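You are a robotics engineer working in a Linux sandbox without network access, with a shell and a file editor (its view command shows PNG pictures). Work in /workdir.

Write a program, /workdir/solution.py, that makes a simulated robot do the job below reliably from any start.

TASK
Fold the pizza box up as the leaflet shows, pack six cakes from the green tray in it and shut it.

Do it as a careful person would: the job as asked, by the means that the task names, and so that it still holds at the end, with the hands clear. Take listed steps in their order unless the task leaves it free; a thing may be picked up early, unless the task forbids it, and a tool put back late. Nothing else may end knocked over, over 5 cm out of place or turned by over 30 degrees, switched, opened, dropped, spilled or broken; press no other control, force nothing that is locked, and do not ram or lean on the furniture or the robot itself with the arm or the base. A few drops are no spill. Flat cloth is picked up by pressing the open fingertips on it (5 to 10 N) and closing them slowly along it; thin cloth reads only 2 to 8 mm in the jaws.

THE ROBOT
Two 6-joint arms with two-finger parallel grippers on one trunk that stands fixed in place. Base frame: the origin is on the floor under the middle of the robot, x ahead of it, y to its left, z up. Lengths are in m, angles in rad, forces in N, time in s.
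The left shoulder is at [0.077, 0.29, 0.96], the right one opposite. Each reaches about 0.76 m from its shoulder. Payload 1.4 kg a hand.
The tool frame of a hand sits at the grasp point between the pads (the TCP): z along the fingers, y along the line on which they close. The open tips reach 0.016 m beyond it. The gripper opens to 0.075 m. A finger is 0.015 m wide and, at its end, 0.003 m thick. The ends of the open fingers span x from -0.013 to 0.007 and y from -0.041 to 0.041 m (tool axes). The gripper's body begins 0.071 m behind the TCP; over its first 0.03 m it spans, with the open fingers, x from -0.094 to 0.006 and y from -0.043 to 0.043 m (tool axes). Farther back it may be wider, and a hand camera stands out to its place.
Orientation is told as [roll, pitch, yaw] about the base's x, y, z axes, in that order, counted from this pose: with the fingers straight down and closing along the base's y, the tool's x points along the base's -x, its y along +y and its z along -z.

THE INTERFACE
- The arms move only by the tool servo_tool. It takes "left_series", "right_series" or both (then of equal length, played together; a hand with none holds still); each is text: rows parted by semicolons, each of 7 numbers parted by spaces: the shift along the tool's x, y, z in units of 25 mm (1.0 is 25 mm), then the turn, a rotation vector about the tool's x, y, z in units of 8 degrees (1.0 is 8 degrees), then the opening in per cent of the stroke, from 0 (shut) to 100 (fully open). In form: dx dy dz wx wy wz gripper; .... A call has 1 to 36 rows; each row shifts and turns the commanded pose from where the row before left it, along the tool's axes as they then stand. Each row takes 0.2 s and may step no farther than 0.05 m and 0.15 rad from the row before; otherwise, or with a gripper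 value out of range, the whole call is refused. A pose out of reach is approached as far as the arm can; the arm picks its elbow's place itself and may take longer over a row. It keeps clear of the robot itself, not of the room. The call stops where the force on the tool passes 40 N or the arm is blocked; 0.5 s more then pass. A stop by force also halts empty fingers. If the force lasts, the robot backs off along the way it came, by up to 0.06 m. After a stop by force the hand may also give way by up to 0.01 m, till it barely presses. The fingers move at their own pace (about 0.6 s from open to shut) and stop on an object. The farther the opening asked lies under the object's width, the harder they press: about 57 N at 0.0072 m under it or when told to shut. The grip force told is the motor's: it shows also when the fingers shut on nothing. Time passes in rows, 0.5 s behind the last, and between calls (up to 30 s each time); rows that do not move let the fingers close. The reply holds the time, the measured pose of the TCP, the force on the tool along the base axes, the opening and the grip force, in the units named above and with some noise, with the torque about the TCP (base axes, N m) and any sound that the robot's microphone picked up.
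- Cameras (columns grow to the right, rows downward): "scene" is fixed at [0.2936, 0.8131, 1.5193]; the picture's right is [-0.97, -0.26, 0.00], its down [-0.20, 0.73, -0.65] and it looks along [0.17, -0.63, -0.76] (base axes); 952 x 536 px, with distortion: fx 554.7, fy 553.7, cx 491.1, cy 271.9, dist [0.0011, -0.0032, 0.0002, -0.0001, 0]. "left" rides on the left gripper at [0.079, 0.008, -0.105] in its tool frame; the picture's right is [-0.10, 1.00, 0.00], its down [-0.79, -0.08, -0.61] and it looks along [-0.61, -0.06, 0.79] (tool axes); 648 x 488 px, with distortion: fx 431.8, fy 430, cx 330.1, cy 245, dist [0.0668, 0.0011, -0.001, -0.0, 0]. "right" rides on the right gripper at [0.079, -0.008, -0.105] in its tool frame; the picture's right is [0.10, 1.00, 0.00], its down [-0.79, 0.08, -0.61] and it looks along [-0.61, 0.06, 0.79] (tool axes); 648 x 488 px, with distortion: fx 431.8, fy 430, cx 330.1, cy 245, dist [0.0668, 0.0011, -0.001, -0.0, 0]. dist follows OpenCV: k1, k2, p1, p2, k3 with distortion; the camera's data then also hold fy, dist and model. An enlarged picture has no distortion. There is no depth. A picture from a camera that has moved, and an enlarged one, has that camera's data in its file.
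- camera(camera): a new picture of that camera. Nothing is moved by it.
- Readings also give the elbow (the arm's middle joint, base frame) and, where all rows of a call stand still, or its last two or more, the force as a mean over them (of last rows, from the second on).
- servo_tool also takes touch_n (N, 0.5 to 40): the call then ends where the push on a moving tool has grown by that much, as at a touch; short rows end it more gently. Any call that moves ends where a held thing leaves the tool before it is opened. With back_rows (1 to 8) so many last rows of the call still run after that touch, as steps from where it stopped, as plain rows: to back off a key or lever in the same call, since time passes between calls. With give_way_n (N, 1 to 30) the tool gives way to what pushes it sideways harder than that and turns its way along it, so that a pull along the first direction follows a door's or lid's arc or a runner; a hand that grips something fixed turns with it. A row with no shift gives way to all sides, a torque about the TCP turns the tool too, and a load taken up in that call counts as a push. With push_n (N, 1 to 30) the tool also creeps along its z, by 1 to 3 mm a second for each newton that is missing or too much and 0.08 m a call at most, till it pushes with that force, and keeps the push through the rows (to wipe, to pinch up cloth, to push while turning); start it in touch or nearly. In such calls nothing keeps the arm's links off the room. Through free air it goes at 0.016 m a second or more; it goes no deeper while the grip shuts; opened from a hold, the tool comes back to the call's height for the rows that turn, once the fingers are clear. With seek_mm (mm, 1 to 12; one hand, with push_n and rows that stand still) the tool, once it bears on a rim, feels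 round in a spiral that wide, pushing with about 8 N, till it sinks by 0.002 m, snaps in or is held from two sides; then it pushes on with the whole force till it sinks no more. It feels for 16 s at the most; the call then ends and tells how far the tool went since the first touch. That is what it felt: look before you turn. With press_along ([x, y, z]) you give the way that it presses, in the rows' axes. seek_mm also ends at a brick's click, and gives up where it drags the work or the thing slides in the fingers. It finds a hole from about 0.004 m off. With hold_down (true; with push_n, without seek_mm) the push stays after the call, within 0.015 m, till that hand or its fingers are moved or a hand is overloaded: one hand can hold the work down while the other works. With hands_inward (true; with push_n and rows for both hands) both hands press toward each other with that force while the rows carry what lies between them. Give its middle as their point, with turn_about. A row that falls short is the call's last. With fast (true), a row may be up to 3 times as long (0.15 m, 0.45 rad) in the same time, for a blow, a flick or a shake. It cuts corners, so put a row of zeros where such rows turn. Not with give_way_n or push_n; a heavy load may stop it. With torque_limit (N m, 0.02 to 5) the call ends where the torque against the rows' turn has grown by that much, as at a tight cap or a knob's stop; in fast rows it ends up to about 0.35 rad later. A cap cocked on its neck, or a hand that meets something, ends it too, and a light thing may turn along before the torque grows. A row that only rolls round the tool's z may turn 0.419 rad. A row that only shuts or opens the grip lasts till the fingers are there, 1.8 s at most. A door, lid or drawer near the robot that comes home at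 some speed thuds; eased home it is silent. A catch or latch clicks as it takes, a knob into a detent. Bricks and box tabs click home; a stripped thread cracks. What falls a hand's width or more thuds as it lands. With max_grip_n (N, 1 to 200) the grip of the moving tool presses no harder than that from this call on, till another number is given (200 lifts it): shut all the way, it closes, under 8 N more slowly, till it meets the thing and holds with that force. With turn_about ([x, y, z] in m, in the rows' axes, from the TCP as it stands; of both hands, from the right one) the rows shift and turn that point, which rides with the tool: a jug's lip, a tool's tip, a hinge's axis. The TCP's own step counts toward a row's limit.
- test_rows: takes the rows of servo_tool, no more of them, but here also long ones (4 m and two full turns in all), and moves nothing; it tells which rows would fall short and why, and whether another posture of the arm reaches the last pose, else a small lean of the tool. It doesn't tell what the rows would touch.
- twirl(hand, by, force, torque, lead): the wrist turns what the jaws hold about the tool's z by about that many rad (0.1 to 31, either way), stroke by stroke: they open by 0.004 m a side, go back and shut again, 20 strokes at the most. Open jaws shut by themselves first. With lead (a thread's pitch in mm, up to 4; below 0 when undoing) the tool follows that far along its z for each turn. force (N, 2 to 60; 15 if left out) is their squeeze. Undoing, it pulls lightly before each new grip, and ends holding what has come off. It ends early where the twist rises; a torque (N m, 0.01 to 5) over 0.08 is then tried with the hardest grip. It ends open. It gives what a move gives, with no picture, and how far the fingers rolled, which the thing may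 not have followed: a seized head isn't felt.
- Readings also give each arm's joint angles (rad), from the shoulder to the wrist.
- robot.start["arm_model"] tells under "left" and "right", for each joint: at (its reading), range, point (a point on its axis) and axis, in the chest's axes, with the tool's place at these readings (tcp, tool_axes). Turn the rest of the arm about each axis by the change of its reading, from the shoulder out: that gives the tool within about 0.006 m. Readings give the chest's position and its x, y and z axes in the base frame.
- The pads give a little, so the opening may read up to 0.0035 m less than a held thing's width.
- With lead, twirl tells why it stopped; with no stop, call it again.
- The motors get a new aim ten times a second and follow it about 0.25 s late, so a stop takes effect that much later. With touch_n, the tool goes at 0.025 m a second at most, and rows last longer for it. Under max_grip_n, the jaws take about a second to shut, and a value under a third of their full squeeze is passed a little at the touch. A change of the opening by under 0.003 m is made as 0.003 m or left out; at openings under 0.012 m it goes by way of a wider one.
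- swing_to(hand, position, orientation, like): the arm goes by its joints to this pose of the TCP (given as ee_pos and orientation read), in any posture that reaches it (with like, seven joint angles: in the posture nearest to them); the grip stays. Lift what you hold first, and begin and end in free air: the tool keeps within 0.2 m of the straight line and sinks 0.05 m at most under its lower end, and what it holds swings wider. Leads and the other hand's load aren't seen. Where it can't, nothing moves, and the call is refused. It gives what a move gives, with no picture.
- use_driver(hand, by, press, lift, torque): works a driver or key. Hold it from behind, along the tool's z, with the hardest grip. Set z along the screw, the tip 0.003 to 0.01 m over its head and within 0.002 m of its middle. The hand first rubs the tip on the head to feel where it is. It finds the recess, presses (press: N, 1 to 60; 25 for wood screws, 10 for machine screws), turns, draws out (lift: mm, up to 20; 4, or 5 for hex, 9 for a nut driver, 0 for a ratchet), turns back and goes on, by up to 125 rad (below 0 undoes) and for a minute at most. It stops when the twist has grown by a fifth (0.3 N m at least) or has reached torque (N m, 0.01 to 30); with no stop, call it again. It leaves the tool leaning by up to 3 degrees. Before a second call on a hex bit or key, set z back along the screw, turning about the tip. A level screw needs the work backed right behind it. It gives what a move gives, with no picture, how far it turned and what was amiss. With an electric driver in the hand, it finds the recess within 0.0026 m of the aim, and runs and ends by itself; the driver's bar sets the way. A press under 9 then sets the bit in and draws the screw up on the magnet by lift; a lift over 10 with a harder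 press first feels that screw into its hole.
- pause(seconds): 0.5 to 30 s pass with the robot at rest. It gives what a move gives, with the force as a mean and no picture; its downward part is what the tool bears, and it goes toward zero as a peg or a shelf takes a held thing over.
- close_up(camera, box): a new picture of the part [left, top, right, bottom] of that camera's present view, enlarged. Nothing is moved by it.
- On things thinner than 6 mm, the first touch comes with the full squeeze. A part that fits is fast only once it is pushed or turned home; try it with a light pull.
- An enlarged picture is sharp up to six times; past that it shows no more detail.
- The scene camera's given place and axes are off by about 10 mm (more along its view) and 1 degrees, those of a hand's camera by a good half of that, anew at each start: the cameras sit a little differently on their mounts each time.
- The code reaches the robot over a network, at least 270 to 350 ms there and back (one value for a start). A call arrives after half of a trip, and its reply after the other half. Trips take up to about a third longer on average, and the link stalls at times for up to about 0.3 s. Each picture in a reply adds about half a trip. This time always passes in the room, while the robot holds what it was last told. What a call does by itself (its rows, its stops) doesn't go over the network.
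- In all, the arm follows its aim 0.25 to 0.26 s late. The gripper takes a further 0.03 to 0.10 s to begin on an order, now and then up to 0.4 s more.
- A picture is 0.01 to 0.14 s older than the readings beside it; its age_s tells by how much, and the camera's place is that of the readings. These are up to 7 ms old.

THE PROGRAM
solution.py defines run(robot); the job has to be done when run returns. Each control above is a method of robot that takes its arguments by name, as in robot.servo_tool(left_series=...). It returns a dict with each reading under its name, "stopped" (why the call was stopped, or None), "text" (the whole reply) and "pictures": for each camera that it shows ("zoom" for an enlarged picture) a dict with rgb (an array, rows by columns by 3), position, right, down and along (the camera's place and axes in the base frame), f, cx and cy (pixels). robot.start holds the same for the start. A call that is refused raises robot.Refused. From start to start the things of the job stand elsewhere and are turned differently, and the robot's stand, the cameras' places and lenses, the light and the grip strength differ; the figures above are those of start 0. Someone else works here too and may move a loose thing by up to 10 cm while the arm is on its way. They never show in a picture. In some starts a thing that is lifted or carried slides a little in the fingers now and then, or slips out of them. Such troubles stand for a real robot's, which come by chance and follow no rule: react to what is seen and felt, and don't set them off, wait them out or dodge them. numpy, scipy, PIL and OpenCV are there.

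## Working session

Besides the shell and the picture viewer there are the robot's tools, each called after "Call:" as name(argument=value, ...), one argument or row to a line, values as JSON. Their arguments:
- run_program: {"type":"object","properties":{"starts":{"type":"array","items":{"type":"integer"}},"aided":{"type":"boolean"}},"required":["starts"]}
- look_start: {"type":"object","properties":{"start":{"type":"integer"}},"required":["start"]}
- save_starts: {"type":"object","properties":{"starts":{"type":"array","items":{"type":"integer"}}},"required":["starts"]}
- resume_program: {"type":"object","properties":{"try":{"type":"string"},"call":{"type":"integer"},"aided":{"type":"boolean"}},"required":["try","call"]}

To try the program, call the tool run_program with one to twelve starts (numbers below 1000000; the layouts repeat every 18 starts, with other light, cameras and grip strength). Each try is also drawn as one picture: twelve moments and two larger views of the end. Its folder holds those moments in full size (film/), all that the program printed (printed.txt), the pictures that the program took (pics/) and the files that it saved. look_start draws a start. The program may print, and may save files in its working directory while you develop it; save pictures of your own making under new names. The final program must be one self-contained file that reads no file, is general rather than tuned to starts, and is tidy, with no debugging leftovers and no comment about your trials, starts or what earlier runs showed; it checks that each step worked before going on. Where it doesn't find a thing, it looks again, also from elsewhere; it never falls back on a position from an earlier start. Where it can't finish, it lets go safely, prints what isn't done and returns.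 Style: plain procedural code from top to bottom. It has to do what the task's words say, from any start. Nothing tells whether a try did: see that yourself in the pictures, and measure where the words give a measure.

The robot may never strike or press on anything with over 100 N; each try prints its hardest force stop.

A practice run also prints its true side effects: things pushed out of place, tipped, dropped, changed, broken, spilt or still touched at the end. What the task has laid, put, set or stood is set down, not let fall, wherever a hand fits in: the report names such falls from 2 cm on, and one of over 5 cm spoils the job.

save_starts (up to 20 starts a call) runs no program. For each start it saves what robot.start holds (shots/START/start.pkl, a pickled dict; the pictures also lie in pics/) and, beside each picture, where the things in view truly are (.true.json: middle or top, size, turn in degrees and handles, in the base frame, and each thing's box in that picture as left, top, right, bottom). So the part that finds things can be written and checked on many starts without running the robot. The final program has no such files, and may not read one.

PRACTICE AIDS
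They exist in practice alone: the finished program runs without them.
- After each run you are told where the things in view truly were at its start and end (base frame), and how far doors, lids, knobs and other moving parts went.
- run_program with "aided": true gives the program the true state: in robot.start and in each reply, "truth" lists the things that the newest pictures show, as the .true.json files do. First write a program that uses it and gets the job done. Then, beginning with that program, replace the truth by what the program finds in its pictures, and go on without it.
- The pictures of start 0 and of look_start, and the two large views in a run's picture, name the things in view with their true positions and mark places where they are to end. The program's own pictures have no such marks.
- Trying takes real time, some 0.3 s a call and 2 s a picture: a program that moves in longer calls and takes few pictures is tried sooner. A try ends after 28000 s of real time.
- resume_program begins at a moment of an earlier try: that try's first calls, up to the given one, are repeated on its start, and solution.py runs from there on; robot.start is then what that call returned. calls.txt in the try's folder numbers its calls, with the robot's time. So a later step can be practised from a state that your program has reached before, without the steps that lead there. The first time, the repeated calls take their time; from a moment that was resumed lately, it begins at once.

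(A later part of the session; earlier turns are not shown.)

```bash
cd /workdir; ls -R runs/002_start13; cat runs/002_start13/calls.txt; head -c 2500 runs/002_start13/printed.txt
```

```text
runs/002_start13:
calls.txt
film
film.png
pics
printed.txt
solution.py

runs/002_start13/film:
00_0s.png
01_0s.png
02_0s.png
03_5s.png
04_5s.png
05_5s.png
06_5s.png
07_5s.png
08_5s.png
09_6s.png
10_6s.png
11_6s.png

runs/002_start13/pics:
000_left.json
000_left.png
000_right.json
000_right.png
000_scene.json
000_scene.png
001_zoom.json
001_zoom.png
002_zoom.json
002_zoom.png
003_zoom.json
003_zoom.png
004_zoom.json
004_zoom.png
005_zoom.json
005_zoom.png
006_zoom.json
006_zoom.png
007_zoom.json
007_zoom.png
008_zoom.json
008_zoom.png
009_zoom.json
009_zoom.png
010_zoom.json
010_zoom.png
012_left.json
012_left.png
1 0.2 s close_up
2 0.8 s close_up
3 1.3 s close_up
4 1.9 s close_up
5 2.5 s close_up
6 3.0 s close_up
7 3.5 s close_up
8 4.1 s close_up
9 4.6 s close_up
10 5.2 s close_up
11 5.7 s camera
1.62 times; it has an f, cx and cy of its own
{'position': array([0.0368, 0.7066, 1.4352]), 'right': array([-0.9029, -0.4299,  0.    ]), 'down': array([-0.3067,  0.644 , -0.7009]), 'along': array([ 0.3013, -0.6328, -0.7133]), 'f': 1035.5, 'cx': 804.8, 'cy': 442.2, 'age_s': 0.081, 'rgb': (537, 952, 3)}
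4.46 times; it has an f, cx and cy of its own
{'position': array([0.0368, 0.7066, 1.4352]), 'right': array([-0.9029, -0.4299,  0.    ]), 'down': array([-0.3067,  0.644 , -0.7009]), 'along': array([ 0.3013, -0.6328, -0.7133]), 'f': 2847.6, 'cx': 1930.9, 'cy': 858.2, 'age_s': 0.074, 'rgb': (537, 952, 3)}
4.46 times; it has an f, cx and cy of its own
{'position': array([0.0368, 0.7066, 1.4352]), 'right': array([-0.9029, -0.4299,  0.    ]), 'down': array([-0.3067,  0.644 , -0.7009]), 'along': array([ 0.3013, -0.6328, -0.7133]), 'f': 2847.6, 'cx': 1484.7, 'cy': 1081.4, 'age_s': 0.101, 'rgb': (537, 952, 3)}
4.46 times; it has an f, cx and cy of its own
{'position': array([0.0368, 0.7066, 1.4352]), 'right': array([-0.9029, -0.4299,  0.    ]), 'down': array([-0.3067,  0.644 , -0.7009]), 'along': array([ 0.3013, -0.6328, -0.7133]), 'f': 2847.6, 'cx': 1797.0, 'cy': 545.1, 'age_s': 0.085, 'rgb': (537, 952, 3)}
4.46 times; it has an f, cx and cy of its own
{'position': array([0.0368, 0.7066, 1.4352]), 'right': array([-0.9029, -0.4299,  0.    ]), 'down': array([-0.3067,  0.644 , -0.7009]), 'along': array([ 0.3013, -0.6328, -0.7133]), 'f': 2847.6, 'cx': 1395.6, 'cy': 723.8, 'age_s': 0.079, 'rgb': (537, 952, 3)}
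4.47 times; it has an f, cx and cy of its own
{'position': array([0.0368, 0.7066, 1.4352]), 'right': array([-0.9029, -0.4299,  0.    ]), 'down': array([-0.3067,  0.644 , -0.7009]), 'along': array([ 0.3013, -0.6328, -0.7133]), 'f': 2849.6, 'cx': 1708.4, 'cy': 276.8, 'age_s': 0.096, 'rgb': (537, 952, 3)}
4.47 times; it has an f, cx and cy of its own
{'position': array([0.0368, 0.7066, 1.4352]), 'right': array([-0.9029, -0.4299,  0.    ]), 'down': array([-0.3067,  0.644 , -0.7009]), 'along': array([ 0.3013, -0.6328, -0.7133]), 'f': 2849.6, 'cx': 1195.1, 'cy': 1126.8, 'age_s': 0.103, 'rgb': (537, 952, 3)}
1.79 times; it has an f, cx and cy of its own
{'position': array([0.0368, 0.7066, 1.4352]), 'right': array([-0.9029, -0.4299,  0.    ]), 'down': array([-0.3067,  0.644 , -0.7009]), 'along': array([ 0.3013, -0.6328, -0.7133]), 'f': 1139.8, 'cx': 576.1, 'cy': 146.5, 'age_s': 0.086, 'rgb': (537, 952, 3)}
2.82 times; it has an f, cx and cy of its own
{'position': array([0.
```

View /workdir/runs/002_start13/pics/001_zoom.png

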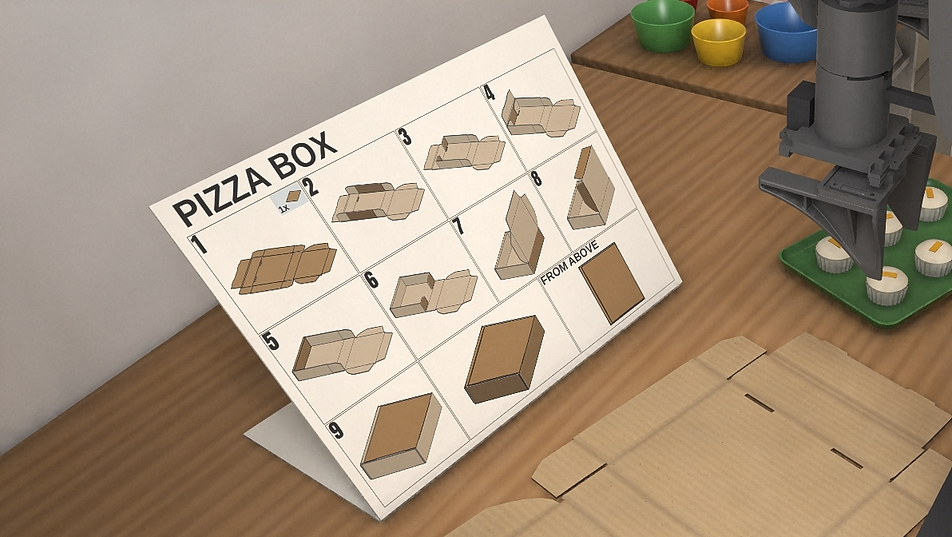

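```bash
cd /workdir/runs/002_start13/pics; python3 -c "
import cv2,numpy as np
I=[cv2.imread(f'{i:03d}_zoom.png') for i in range(2,8)]
cv2.imwrite('/tmp/a.png',np.vstack([np.hstack(I[0:2]),np.hstack(I[2:4]),np.hstack(I[4:6])]))"
```

```text
(no output)
```

View /tmp/a.png

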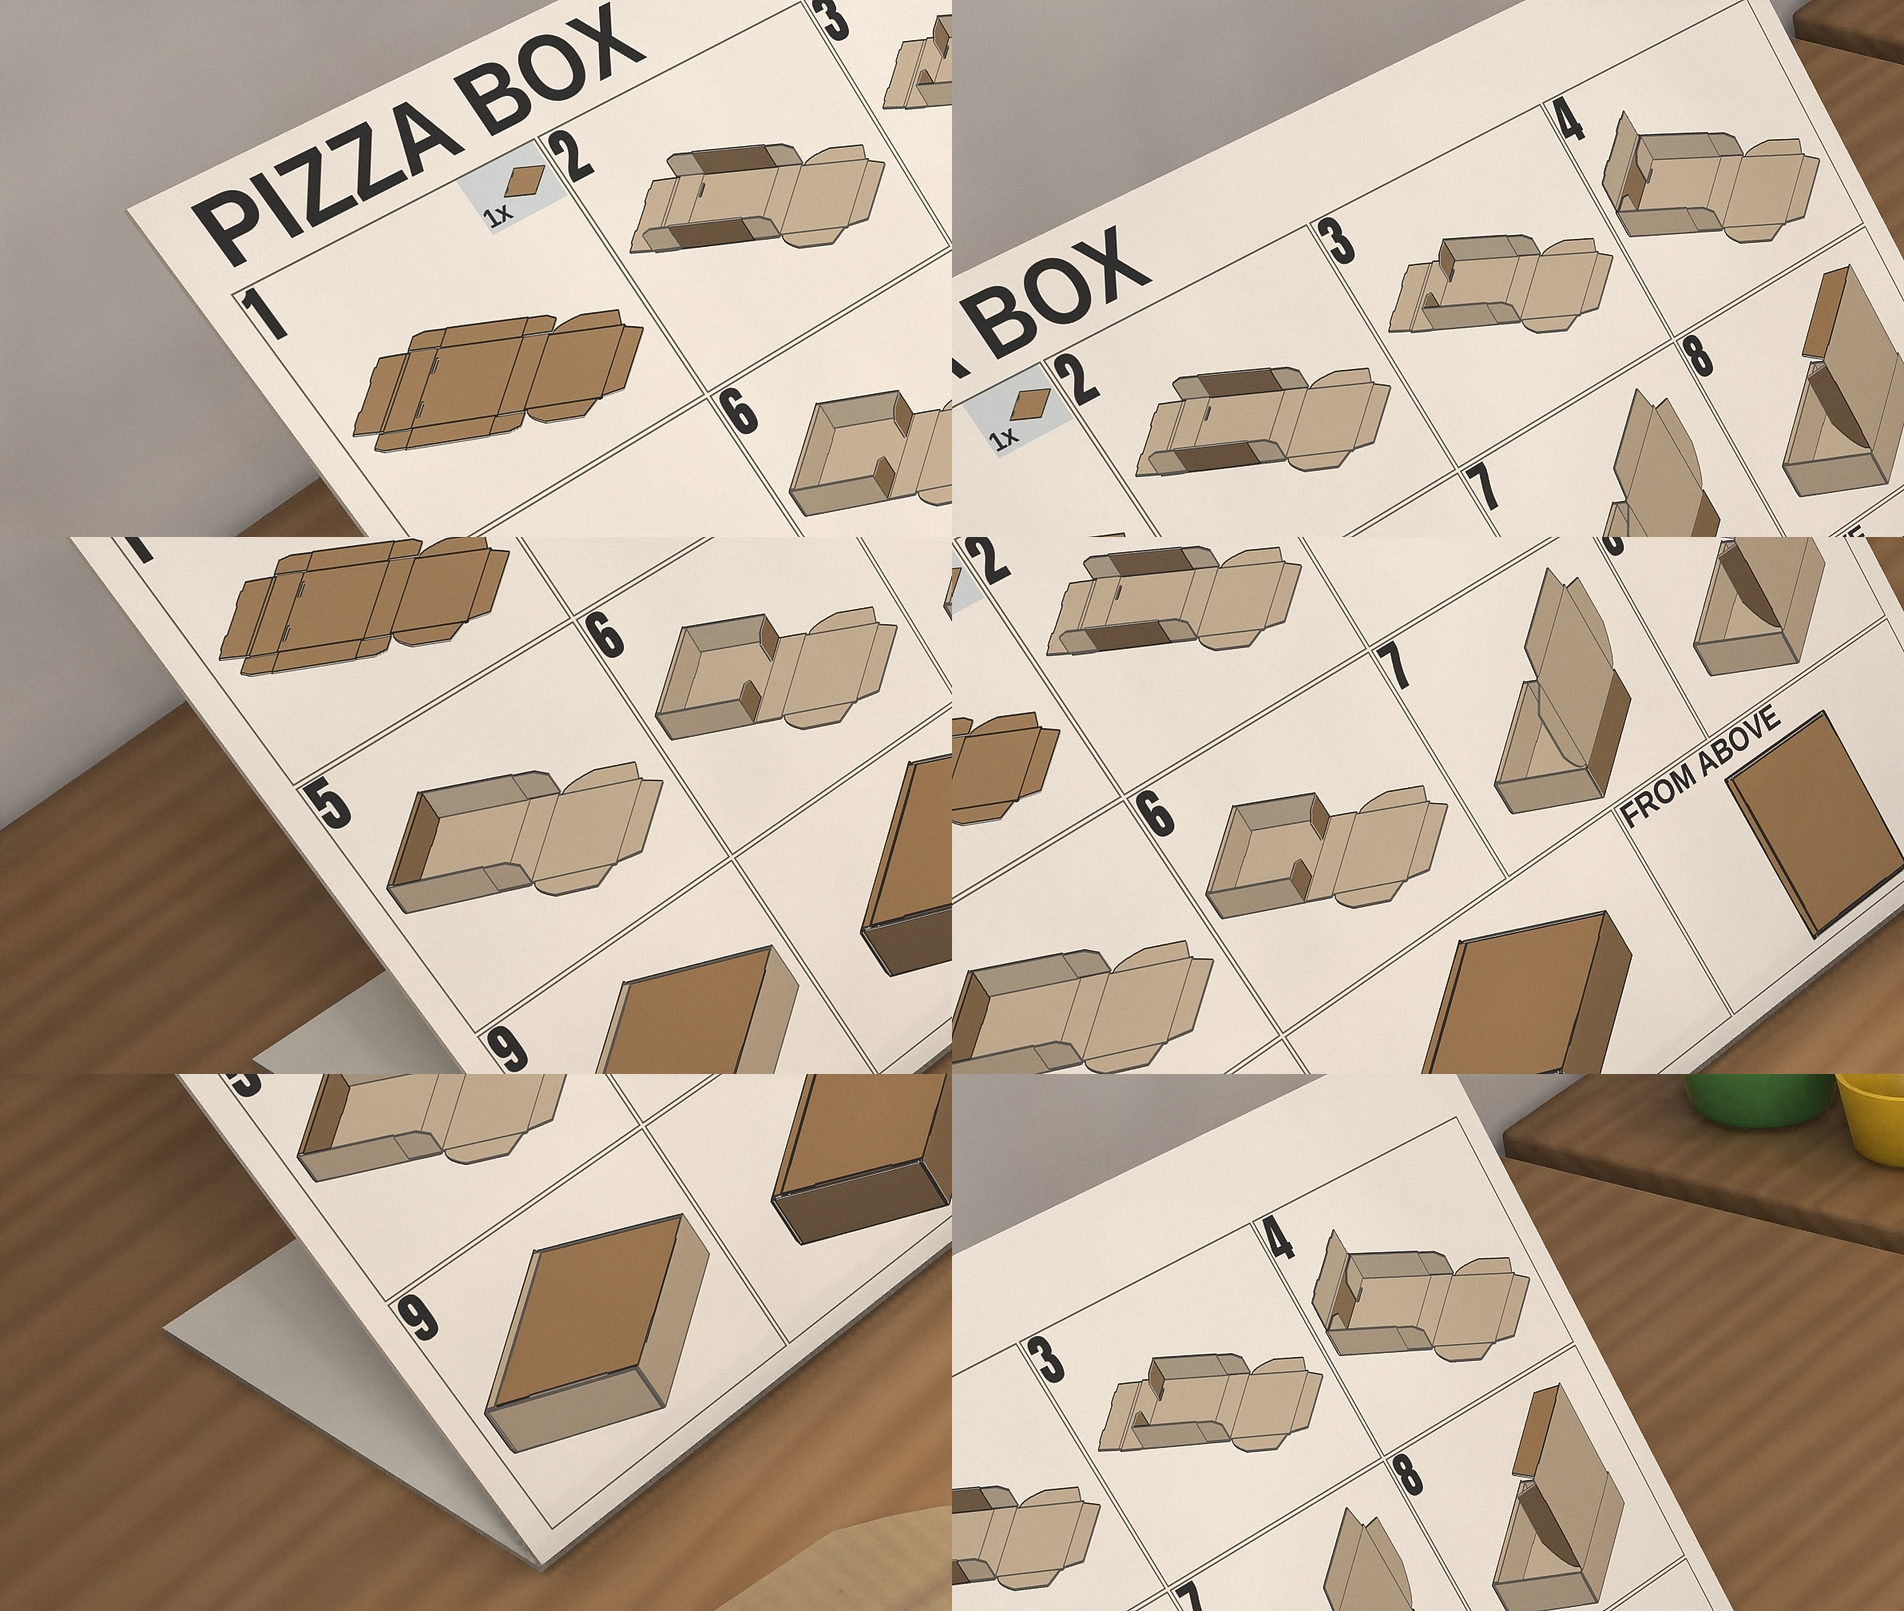

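View /workdir/runs/002_start13/pics/008_zoom.png

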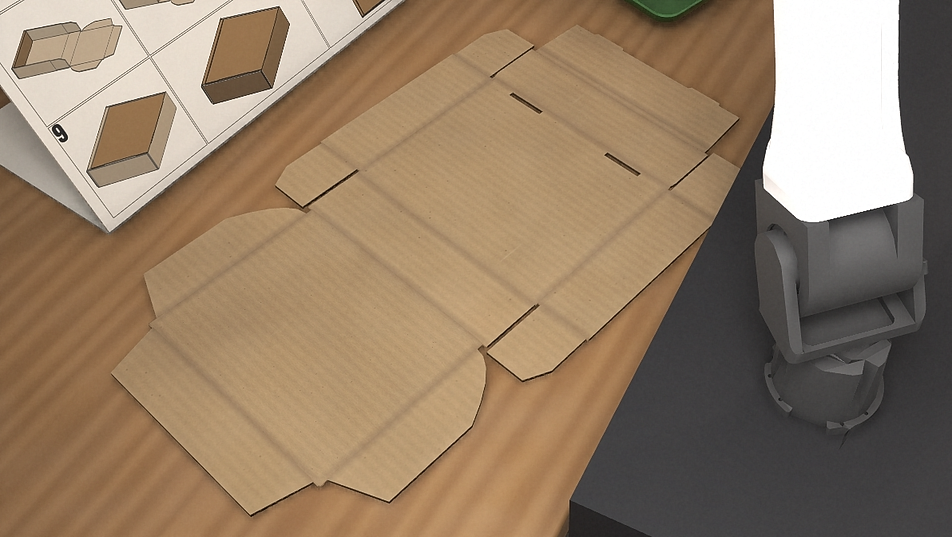

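```bash
mkdir -p /workdir/dev; cd /workdir; cat > dev/util.py <<'E'
import cv2,json,numpy as np
def load(p):
    d=json.load(open(p.replace('.png','.json')))
    d={k:(np.array(v) if isinstance(v,list) else v) for k,v in d.items()}
    d['rgb']=cv2.imread(p)[:,:,::-1].copy()
    return d
def proj(c,P):
    P=np.asarray(P,float); Q=(P-c['position'])@np.array([c['right'],c['down'],c['along']]).T
    x=Q[...,0]/Q[...,2]; y=Q[...,1]/Q[...,2]
    if 'dist' in c:
        k1,k2,p1,p2,k3=c['dist']; r=x*x+y*y; g=1+k1*r+k2*r*r+k3*r**3
        x,y=x*g+2*p1*x*y+p2*(r+2*x*x), y*g+p1*(r+2*y*y)+2*p2*x*y
    return np.stack([x*c['f']+c['cx'],y*c.get('fy',c['f'])+c['cy']],-1)
def rect(c,o,yaw,z,ur,vr,res):
    u=np.arange(ur[0],ur[1],res); v=np.arange(vr[1],vr[0],-res)
    U,V=np.meshgrid(u,v); a=np.radians(yaw)
    P=np.stack([o[0]+U*np.cos(a)-V*np.sin(a),o[1]+U*np.sin(a)+V*np.cos(a),U*0+z],-1)
    m=proj(c,P).astype(np.float32)
    return cv2.remap(c['rgb'],m[...,0],m[...,1],cv2.INTER_CUBIC)
E
python3 -c "
import sys; sys.path.insert(0,'dev')
from util import *
c=load('runs/002_start13/pics/008_zoom.png')
im=rect(c,[0.354,0.139],-16,0.743,(-.2,.2),(-.23,.4),0.0004)
cv2.imwrite('/tmp/a.png',im[:,:,::-1])
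"
```

```text
(no output)
```

View /tmp/a.png

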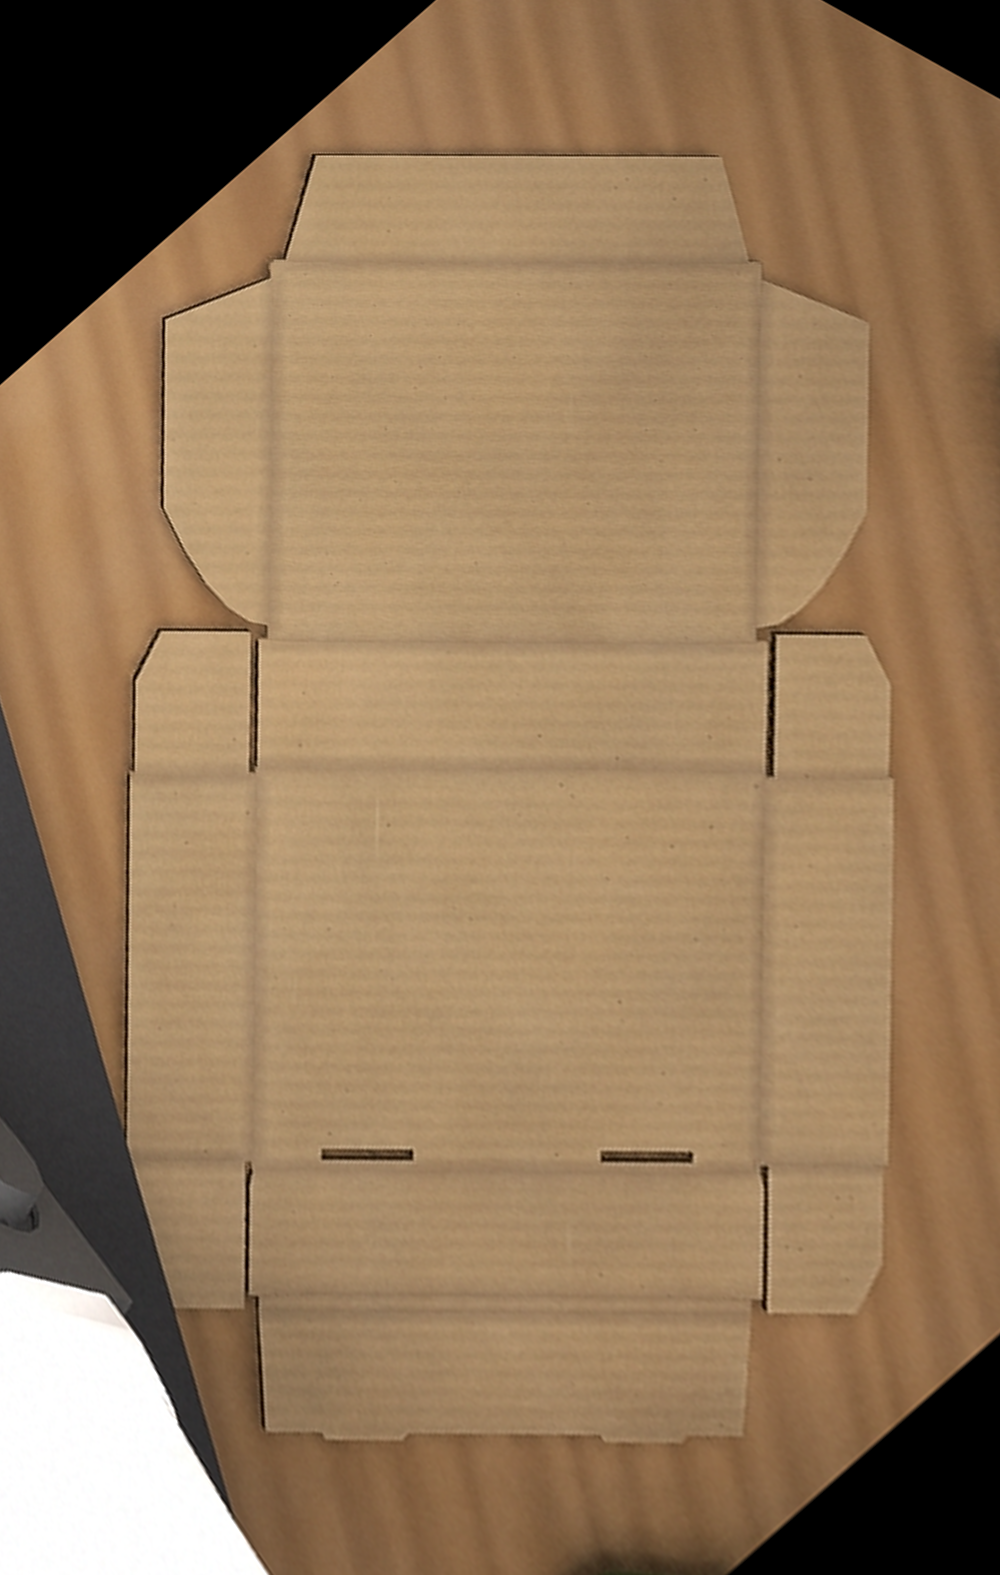

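View /workdir/runs/002_start13/film.png

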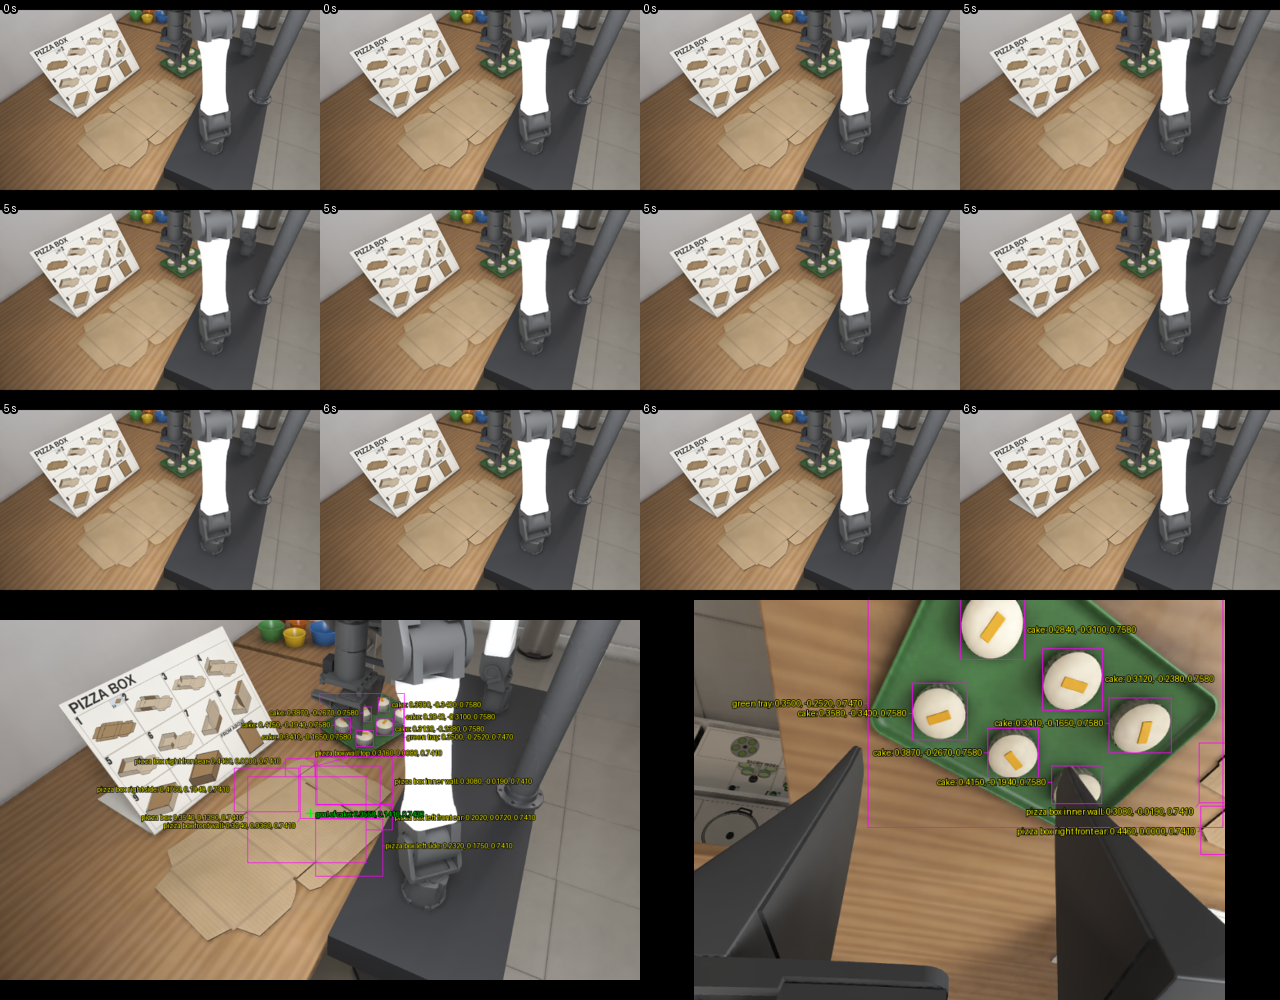

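```bash
cd /workdir; cat > dev/geo.py <<'E'
import json,numpy as np,collections,glob
acc=collections.defaultdict(list)
for i in range(18):
    T={}
    for c in ['scene','left','right']:
        for t in json.load(open(f'shots/{i}/pics/000_{c}.true.json'))['things']: T[t['name']]=t
    b=T['pizza box']; o=np.array(b['centre'][:2])
    d=np.array(T['pizza box right side']['centre'][:2])-np.array(T['pizza box left side']['centre'][:2]) if 'pizza box left side' in T and 'pizza box right side' in T else None
    a=np.arctan2(d[1],d[0]) if d is not None else np.radians(b['yaw'])
    R=np.array([[np.cos(a),np.sin(a)],[-np.sin(a),np.cos(a)]])
    for n,t in T.items():
        if n.startswith('pizza box '):
            for k in ['centre','pivot','top']:
                if k in t: acc[n,k].append(R@(np.array(t[k][:2])-o))
            if 'handles' in t: acc[n,'h'].append(R@(np.array(t['handles'][0][:2])-o))
            if 'shut_open' in t: acc[n,'so'].append(t['shut_open'])
for k in sorted(acc): print(k,len(acc[k]),np.round(np.mean(acc[k],0)*(1000 if k[1]!='so' else 1),1))
E
python3 dev/geo.py
cat > solution.py <<'E'
import numpy as np, cv2
from scipy.spatial.transform import Rotation as Ro
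R0=np.diag([-1.,1,-1])
def pose(r,h): return np.array(r[h+'_ee_pos']), Ro.from_euler('xyz',r[h+'_orientation']).as_matrix()@R0
def rows(p,R,p1,R1,g,n):
    out=[]; w=Ro.from_matrix(R.T@R1).as_rotvec()/n; d=(p1-p)/n
    for i in range(n):
        out.append(' '.join('%.4f'%x for x in [*(R.T@d/0.025),*(np.degrees(w)/8),g])); R=R@Ro.from_rotvec(w).as_matrix()
    return ';'.join(out)
def run(robot):
    r=robot.start
    p,R=pose(r,'left')
    def go(p1,e,g,n,**k):
        nonlocal p,R,r
        p1=np.array(p1); R1=Ro.from_euler('xyz',e,degrees=True).as_matrix()@R0
        r=robot.servo_tool(left_series=rows(p,R,p1,R1,g,n),**k); p,R=p1,R1
        q,Q=pose(r,'left')
        print(r['time'],p1,e,'err',np.round((q-p)*1000,1),np.round(Ro.from_matrix(Q@R.T).as_rotvec(degrees=True),1),r['left_wrist_force'],r['left_grip_width'],r['stopped'],list(r.get('pictures',{})))
    def zoom(s=110):
        c=robot.start['pictures']['scene']; q=np.array(r['left_ee_pos'])-0.04*R[:,2]-c['position']
        x=q@c['right']/(q@c['along'])*c['f']+c['cx']; y=q@c['down']/(q@c['along'])*c['f']+c['cy']
        robot.close_up(camera='scene',box=[int(x-s*1.77),int(y-s),int(x+s*1.77),int(y+s)])
    go([0.35,0.3,1.0],[0,0,0],100,10); print(r['text'])
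    for i in range(3): go([0.35,0.3,1.0],[0,0,0],100,2)
    go([0.35,0.3,0.9],[0,0,0],100,5)
    go([0.35,0.3,1.0],[0,0,0],100,5)
    go([0.35,0.3,0.9],[0,0,0],100,5)
    go([0.35,0.3,1.0],[0,0,0],100,5)
    go([0.40,0.3,1.0],[0,0,0],100,5)
    go([0.35,0.3,1.0],[0,0,0],100,5)
    go([0.35,0.35,1.0],[0,0,0],100,5)
    go([0.35,0.3,1.0],[0,0,0],100,5)
    go([0.33,0.38,1.05],[-40,0,0],100,12); zoom()
    go([0.33,0.38,1.05],[-40,0,0],0,5); zoom(); robot.camera(camera='left')
    go([0.33,0.38,1.05],[0,-40,-70],0,15); zoom()
    go([0.33,0.38,1.05],[0,-40,-70],100,5); zoom()
    go([0.33,0.38,1.05],[0,30,90],100,30); zoom()
    go([0.33,0.38,1.05],[0,30,90],0,5); zoom()
    go([0.354,0.2,0.9],[0,0,0],0,20); robot.camera(camera='left')
    go([0.354,0.2,0.78],[0,0,0],0,8)
    for z in [0.77,0.765,0.76,0.755,0.75,0.745,0.74,0.735,0.73,0.72,0.71]:
        go([0.354,0.2,z],[0,0,0],0,2)
    zoom(50); robot.camera(camera='left')
    go([0.354,0.2,0.85],[0,0,0],0,8)
E
```

```text
('pizza box back wall', 'centre') 10 [  0.  107.2]
('pizza box back wall', 'pivot') 10 [-0.1 81.9]
('pizza box back wall', 'so') 10 [90.  0.]
('pizza box front wall', 'centre') 18 [   0.  -107.3]
('pizza box front wall', 'pivot') 18 [  0.2 -81.6]
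('pizza box front wall', 'so') 18 [90.  0.]
('pizza box inner wall', 'centre') 17 [  -0.  -164.6]
('pizza box inner wall', 'h') 17 [-1.000e-01 -1.817e+02]
('pizza box inner wall', 'pivot') 17 [ 1.000e-01 -1.396e+02]
('pizza box inner wall', 'so') 17 [90.  0.]
('pizza box inside', 'top') 18 [0.1 1.6]
('pizza box left back ear', 'centre') 13 [-127.   106.7]
('pizza box left back ear', 'h') 13 [-116.8  128.7]
('pizza box left back ear', 'pivot') 13 [-127.8   78.1]
('pizza box left back ear', 'so') 13 [90.  0.]
('pizza box left front ear', 'centre') 18 [-127.  -107.5]
('pizza box left front ear', 'h') 18 [-116.8 -130.2]
('pizza box left front ear', 'pivot') 18 [-127.7  -78.2]
('pizza box left front ear', 'so') 18 [90.  0.]
('pizza box left lid wing', 'centre') 2 [-118.1  211.7]
('pizza box left lid wing', 'h') 2 [-133.3  223.8]
('pizza box left lid wing', 'pivot') 2 [-98.5 209.1]
('pizza box left lid wing', 'so') 2 [90.  0.]
('pizza box left side', 'centre') 18 [-1.271e+02 -1.000e-01]
('pizza box left side', 'pivot') 18 [-1.015e+02 -1.000e-01]
('pizza box left side', 'so') 18 [90.  0.]
('pizza box right front ear', 'centre') 9 [ 127.  -107.6]
('pizza box right front ear', 'h') 9 [ 123.  -130.3]
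('pizza box right front ear', 'pivot') 9 [127.8 -78.3]
('pizza box right front ear', 'so') 9 [90.  0.]
('pizza box right side', 'centre') 8 [1.274e+02 1.000e-01]
('pizza box right side', 'pivot') 8 [ 1.016e+02 -1.000e-01]
('pizza box right side', 'so') 8 [90.  0.]
('pizza box wall top', 'centre') 18 [-1.000e-01 -1.363e+02]
('pizza box wall top', 'pivot') 18 [   0.  -132.6]
('pizza box wall top', 'so') 18 [90.  0.]
```

Call:
run_program(
  starts=[13],
)

```text
start 13: the program ran to its end; ended at 71 s after 42 calls; force stops 1, the hardest at 43 N; side effects: none; picture: runs/003_start13/film.png
truly, at the start (base frame, m): pizza box middle [0.354, 0.139, 0.741], turned -16.0 degrees; cake middle [0.415, -0.194, 0.758], turned 158.0 degrees; pizza box inside top [0.355, 0.141, 0.743], turned -16.0 degrees; cake middle [0.312, -0.238, 0.758], turned 158.0 degrees; cake middle [0.358, -0.34, 0.758], turned 158.0 degrees; cake middle [0.387, -0.267, 0.758], turned 158.0 degrees; cake middle [0.284, -0.31, 0.758], turned 158.0 degrees; cake middle [0.341, -0.165, 0.758], turned 158.0 degrees; pizza box wall top middle [0.316, 0.008, 0.741], turned to -0.0 degrees (shut 90.0, open 0.0); pizza box front wall middle [0.324, 0.036, 0.741], turned to -0.0 degrees (shut 90.0, open 0.0); pizza box inner wall middle [0.308, -0.019, 0.741], turned to -0.0 degrees (shut 90.0, open 0.0); green tray middle [0.35, -0.252, 0.747], turned 158.0 degrees; pizza box left front ear middle [0.202, 0.072, 0.741], turned to -0.0 degrees (shut 90.0, open 0.0); pizza box left side middle [0.232, 0.175, 0.741], turned to 0.0 degrees (shut 90.0, open 0.0); pizza box right front ear middle [0.446, 0.0, 0.741], turned to -0.0 degrees (shut 90.0, open 0.0); pizza box right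 side middle [0.476, 0.104, 0.741], turned to 0.0 degrees (shut 90.0, open 0.0)
truly, at the end (base frame, m): pizza box middle [0.351, 0.142, 0.741], turned -17.0 degrees; cake middle [0.415, -0.194, 0.758], turned 158.0 degrees; pizza box inside top [0.351, 0.144, 0.743], turned -17.0 degrees; cake middle [0.312, -0.238, 0.758], turned 158.0 degrees; cake middle [0.358, -0.34, 0.758], turned 158.0 degrees; cake middle [0.387, -0.267, 0.758], turned 158.0 degrees; cake middle [0.284, -0.31, 0.758], turned 158.0 degrees; cake middle [0.341, -0.165, 0.758], turned 158.0 degrees; pizza box back wall middle [0.383, 0.245, 0.741], turned to 0.0 degrees (shut 90.0, open 0.0); pizza box left back ear middle [0.261, 0.282, 0.742], turned to 0.1 degrees (shut 90.0, open 0.0); pizza box lid middle [0.413, 0.342, 0.741], turned to 0.0 degrees (shut 90.0, open 0.0); pizza box right back ear middle [0.504, 0.206, 0.742], turned to 0.0 degrees (shut 90.0, open 0.0); pizza box left side middle [0.229, 0.18, 0.742], turned to 0.0 degrees (shut 90.0, open 0.0); pizza box left lid wing middle [0.303, 0.38, 0.742], turned to 0.1 degrees (shut 90.0, open 0.0); pizza box right side middle [0.472, 0.104, 0.742], turned to 0.0 degrees (shut 90.0, open 0.0); pizza box right lid wing middle [0.525, 0.31, 0.742], turned to 0.0 degrees (shut 90.0, open 0.0)
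truly, parts that move: pizza box wall top turns from 90 (shut) to 0 (open) degrees: -0 at the start, -0 to -0 on the way, -0 at the end; pizza box front wall turns from 90 (shut) to 0 (open) degrees: -0 at the start, -0 to -0 on the way, -0 at the end; pizza box inner wall turns from 90 (shut) to 0 (open) degrees: -0 at the start, -0 to -0 on the way, -0 at the end; pizza box left front ear turns from 90 (shut) to 0 (open) degrees: -0 at the start, -0 to -0 on the way, -0 at the end; pizza box left side turns from 90 (shut) to 0 (open) degrees: 0 at the start, 0 to 0 on the way, 0 at the end; pizza box right front ear turns from 90 (shut) to 0 (open) degrees: -0 at the start, -0 to -0 on the way, -0 at the end; pizza box right side turns from 90 (shut) to 0 (open) degrees: 0 at the start, 0 to 0 on the way, 0 at the end; pizza box back wall turns from 90 (shut) to 0 (open) degrees: -0 at the start, -0.1 to -0 on the way, 0 at the end
5] [0.7 1.  0.1] [3.8, 0.0, 0.8] 0.075 None []
19.8 [0.35 0.35 1.  ] [0, 0, 0] err [-3.9  0.7 -2. ] [0.7 1.1 0.2] [-0.6, -0.9, -0.6] 0.075 None []
21.6 [0.35 0.3  1.  ] [0, 0, 0] err [-0.2  2.6 -2. ] [ 0.7  0.9 -0.3] [3.2, 0.3, -0.1] 0.075 None []
23.5 [0.33 0.38 1.05] [-40, 0, 0] err [ 12.  -51.7 -34.3] [26.3 -0.1  0.4] [-1.4, -0.5, -1.6] 0.075 None []
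26.5 [0.33 0.38 1.05] [-40, 0, 0] err [ 11.7 -50.9 -33.6] [26.3 -0.3  0.2] [-1.7, -0.8, -1.3] 0.0 None []
31.5 [0.33 0.38 1.05] [0, -40, -70] err [ 11.9 -49.3 -33.3] [25.8  0.9  0.4] [2.0, 0.2, 1.3] 0.0 None []
34.3 [0.33 0.38 1.05] [0, -40, -70] err [ 11.2 -50.2 -33.7] [25.7  0.7  0.4] [0.3, 0.7, 0.2] 0.075 None []
41.8 [0.33 0.38 1.05] [0, 30, 90] err [ 16.7 -49.6 -32.6] [25.9 -0.8 -0.5] [1.4, -0.4, 0.7] 0.075 None []
44.7 [0.33 0.38 1.05] [0, 30, 90] err [ 15.2 -50.3 -33.5] [25.7 -0.3 -0.1] [0.1, -0.4, -0.5] 0.0 None []
50.1 [0.354 0.2   0.9  ] [0, 0, 0] err [ 13.7  28.8 -91.3] [24.7 -0.4  1. ] [1.0, -0.3, 0.6] 0.0 None []
53.1 [0.354 0.2   0.78 ] [0, 0, 0] err [ 15.6  57.  -27.4] [24.5  0.5 -2.7] [-5.3, -14.0, 36.1] 0.0 None []
54.3 [0.354 0.2   0.77 ] [0, 0, 0] err [12.1 58.9 -8.3] [25.   1.9 -3.1] [-0.3, 0.2, 1.8] 0.0 stopped in row 2 (left hand): the force on the tool passed its limit at 43 N (the readings are from after the stop); the commanded pose is now the measured one []
55.5 [0.354 0.2   0.765] [0, 0, 0] err [18.8 57.  -6.2] [24.4  0.1 -2.8] [-1.1, -1.1, 4.1] 0.0 None []
56.8 [0.354 0.2   0.76 ] [0, 0, 0] err [18.9 57.2 -1.6] [24.4  0.1 -2.9] [-1.7, -3.0, 7.4] 0.0 None []
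58.1 [0.354 0.2   0.755] [0, 0, 0] err [18.9 57.5  3.2] [24.4  0.2 -3.1] [-0.5, -3.7, 10.3] 0.0 None []
59.3 [0.354 0.2   0.75 ] [0, 0, 0] err [19.  57.8  8. ] [24.4  0.2 -3.4] [-0.5, -5.5, 12.7] 0.0 None []
60.6 [0.354 0.2   0.745] [0, 0, 0] err [19.1 58.  12.7] [24.3  0.3 -3.7] [-1.7, -7.0, 16.9] 0.0 None []
61.9 [0.354 0.2   0.74 ] [0, 0, 0] err [19.1 58.2 17.5] [24.3  0.3 -3.8] [-1.4, -7.3, 19.0] 0.0 None []
63.2 [0.354 0.2   0.735] [0, 0, 0] err [19.2 58.5 22.3] [24.2  0.5 -4.2] [-0.6, -8.6, 21.2] 0.0 None []
64.5 [0.354 0.2   0.73 ] [0, 0, 0] err [19.1 58.9 27. ] [24.2  0.4 -4.5] [-4.1, -8.6, 24.2] 0.0 None []
65.7 [0.354 0.2   0.72 ] [0, 0, 0] err [19.3 59.4 36.2] [24.1  0.7 -5.2] [-3.6, -10.0, 30.2] 0.0 None []
67.0 [0.354 0.2   0.71 ] [0, 0, 0] err [17.5 60.6 43. ] [23.9  1.7 -5.7] [-3.9, -13.6, 34.1] 0.0 None []
70.5 [0.354 0.2   0.85 ] [0, 0, 0] err [ 13.   29.6 -32.1] [25.3  1.6 -3.4] [0.1, 0.1, -1.6] 0.0 None []
```

```bash
cd /workdir/runs/003_start13; head -40 printed.txt; ls pics | tr '\n' ' '; cd pics; python3 -c "
import cv2,numpy as np,glob
I=[cv2.imread(f) for f in sorted(glob.glob('*zoom.png'))][:6]
cv2.imwrite('/tmp/a.png',np.vstack([np.hstack(I[0:2]),np.hstack(I[2:4]),np.hstack(I[4:6])]))"
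```

```text
2.7 [0.35 0.3  1.  ] [0, 0, 0] err [ 0.2  1.3 -1. ] [ 1.  -0.7  0.4] [-1.6, -0.2, -1.4] 0.075 None []
time: 2.7
left_ee_pos: [0.3502, 0.3013, 0.999]
left_orientation: [0.017, -0.012, 0.007]
left_wrist_force: [-1.6, -0.2, -1.4]
left_wrist_torque: [0.04, -0.05, 0.04]
left_grip_width: 0.075
left_grip_force: 0.2
left_joint angles: [0.003, 0.229, 0.0, 1.491, 1.408, 1.588, 0.012]
left_elbow: [0.14, 0.3002, 1.2171]
right_ee_pos: [0.3071, -0.3256, 0.9537]
right_orientation: [0.007, -0.016, 0.014]
right_wrist_force: [0.6, 0.4, -0.7]
right_wrist_torque: [0.02, 0.0, 0.0]
right_grip_width: 0.075
right_grip_force: 0.1
right_joint angles: [-0.091, 0.068, 0.0, 1.859, 1.201, 1.562, -0.105]
right_elbow: [0.098, -0.3029, 1.2231]
left joints allow a turn about the tool's z of: [2.094, -2.094]
chest position: [0.0001, -0.0001, 0.9599]
chest axes: [[1.0, 0.0, 0.0], [0.0, 1.0, 0.0], [0.0, 0.0, 1.0]]
4.0 [0.35 0.3  1.  ] [0, 0, 0] err [ 0.5  1.4 -1. ] [ 1.  -0.8  0.5] [-0.9, -0.5, -0.4] 0.075 None []
5.3 [0.35 0.3  1.  ] [0, 0, 0] err [ 0.5  1.4 -0.9] [ 1.  -0.8  0.5] [-1.3, 0.6, -0.7] 0.075 None []
6.5 [0.35 0.3  1.  ] [0, 0, 0] err [ 0.6  1.4 -0.9] [ 1.  -0.8  0.5] [-1.0, -0.1, -0.9] 0.075 None []
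8.4 [0.35 0.3  0.9 ] [0, 0, 0] err [1.5 1.1 5.2] [ 1.  -0.6  0.4] [0.2, 0.2, 1.2] 0.075 None []
10.3 [0.35 0.3  1.  ] [0, 0, 0] err [ 1.2  0.8 -5.7] [0.8 0.6 0.2] [1.4, -0.5, -1.2] 0.075 None []
12.3 [0.35 0.3  0.9 ] [0, 0, 0] err [0.7 1.9 5.5] [ 0.7 -0.6  0.2] [1.0, -0.3, 1.4] 0.075 None []
14.2 [0.35 0.3  1.  ] [0, 0, 0] err [ 0.   1.6 -4.6] [0.7 0.6 0.1] [-0.4, 0.5, -1.3] 0.075 None []
16.0 [0.4 0.3 1. ] [0, 0, 0] err [-1.4  1.   0.9] [ 0.7 -0.6  0. ] [-4.3, 0.1, -2.7] 0.075 None []
17.9 [0.35 0.3  1.  ] [0, 0, 0] err [ 0.4  1.  -2.5] [0.7 1.  0.1] [3.8, 0.0, 0.8] 0.075 None []
19.8 [0.35 0.35 1.  ] [0, 0, 0] err [-3.9  0.7 -2. ] [0.7 1.1 0.2] [-0.6, -0.9, -0.6] 0.075 None []
21.6 [0.35 0.3  1.  ] [0, 0, 0] err [-0.2  2.6 -2. ] [ 0.7  0.9 -0.3] [3.2, 0.3, -0.1] 0.075 None []
23.5 [0.33 0.38 1.05] [-40, 0, 0] err [ 12.  -51.7 -34.3] [26.3 -0.1  0.4] [-1.4, -0.5, -1.6] 0.075 None []
26.5 [0.33 0.38 1.05] [-40, 0, 0] err [ 11.7 -50.9 -33.6] [26.3 -0.3  0.2] [-1.7, -0.8, -1.3] 0.0 None []
31.5 [0.33 0.38 1.05] [0, -40, -70] err [ 11.9 -49.3 -33.3] [25.8  0.9  0.4] [2.0, 0.2, 1.3] 0.0 None []
34.3 [0.33 0.38 1.05] [0, -40, -70] err [ 11.2 -50.2 -33.7] [25.7  0.7  0.4] [0.3, 0.7, 0.2] 0.075 None []
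41.8 [0.33 0.38 1.05] [0, 30, 90] err [ 16.7 -49.6 -32.6] [25.9 -0.8 -0.5] [1.4, -0.4, 0.7] 0.075 None []
44.7 [0.33 0.38 1.05] [0, 30, 90] err [ 15.2 -50.3 -33.5] [25.7 -0.3 -0.1] [0.1, -0.4, -0.5] 0.0 None []
50.1 [0.354 0.2   0.9  ] [0, 0, 0] err [ 13.7  28.8 -91.3] [24.7 -0.4  1. ] [1.0, -0.3, 0.6] 0.0 None []
53.1 [0.354 0.2   0.78 ] [0, 0, 0] err [ 15.6  57.  -27.4] [24.5  0.5 -2.7] [-5.3, -14.0, 36.1] 0.0 None []
000_left.json 000_left.png 000_right.json 000_right.png 000_scene.json 000_scene.png 018_zoom.json 018_zoom.png 020_zoom.json 020_zoom.png 022_left.json 022_left.png 024_zoom.json 024_zoom.png 027_zoom.json 027_zoom.png 030_zoom.json 030_zoom.png 032_zoom.json 032_zoom.png 035_left.json 035_left.png 051_zoom.json 051_zoom.png 052_left.json 052_left.png 
```

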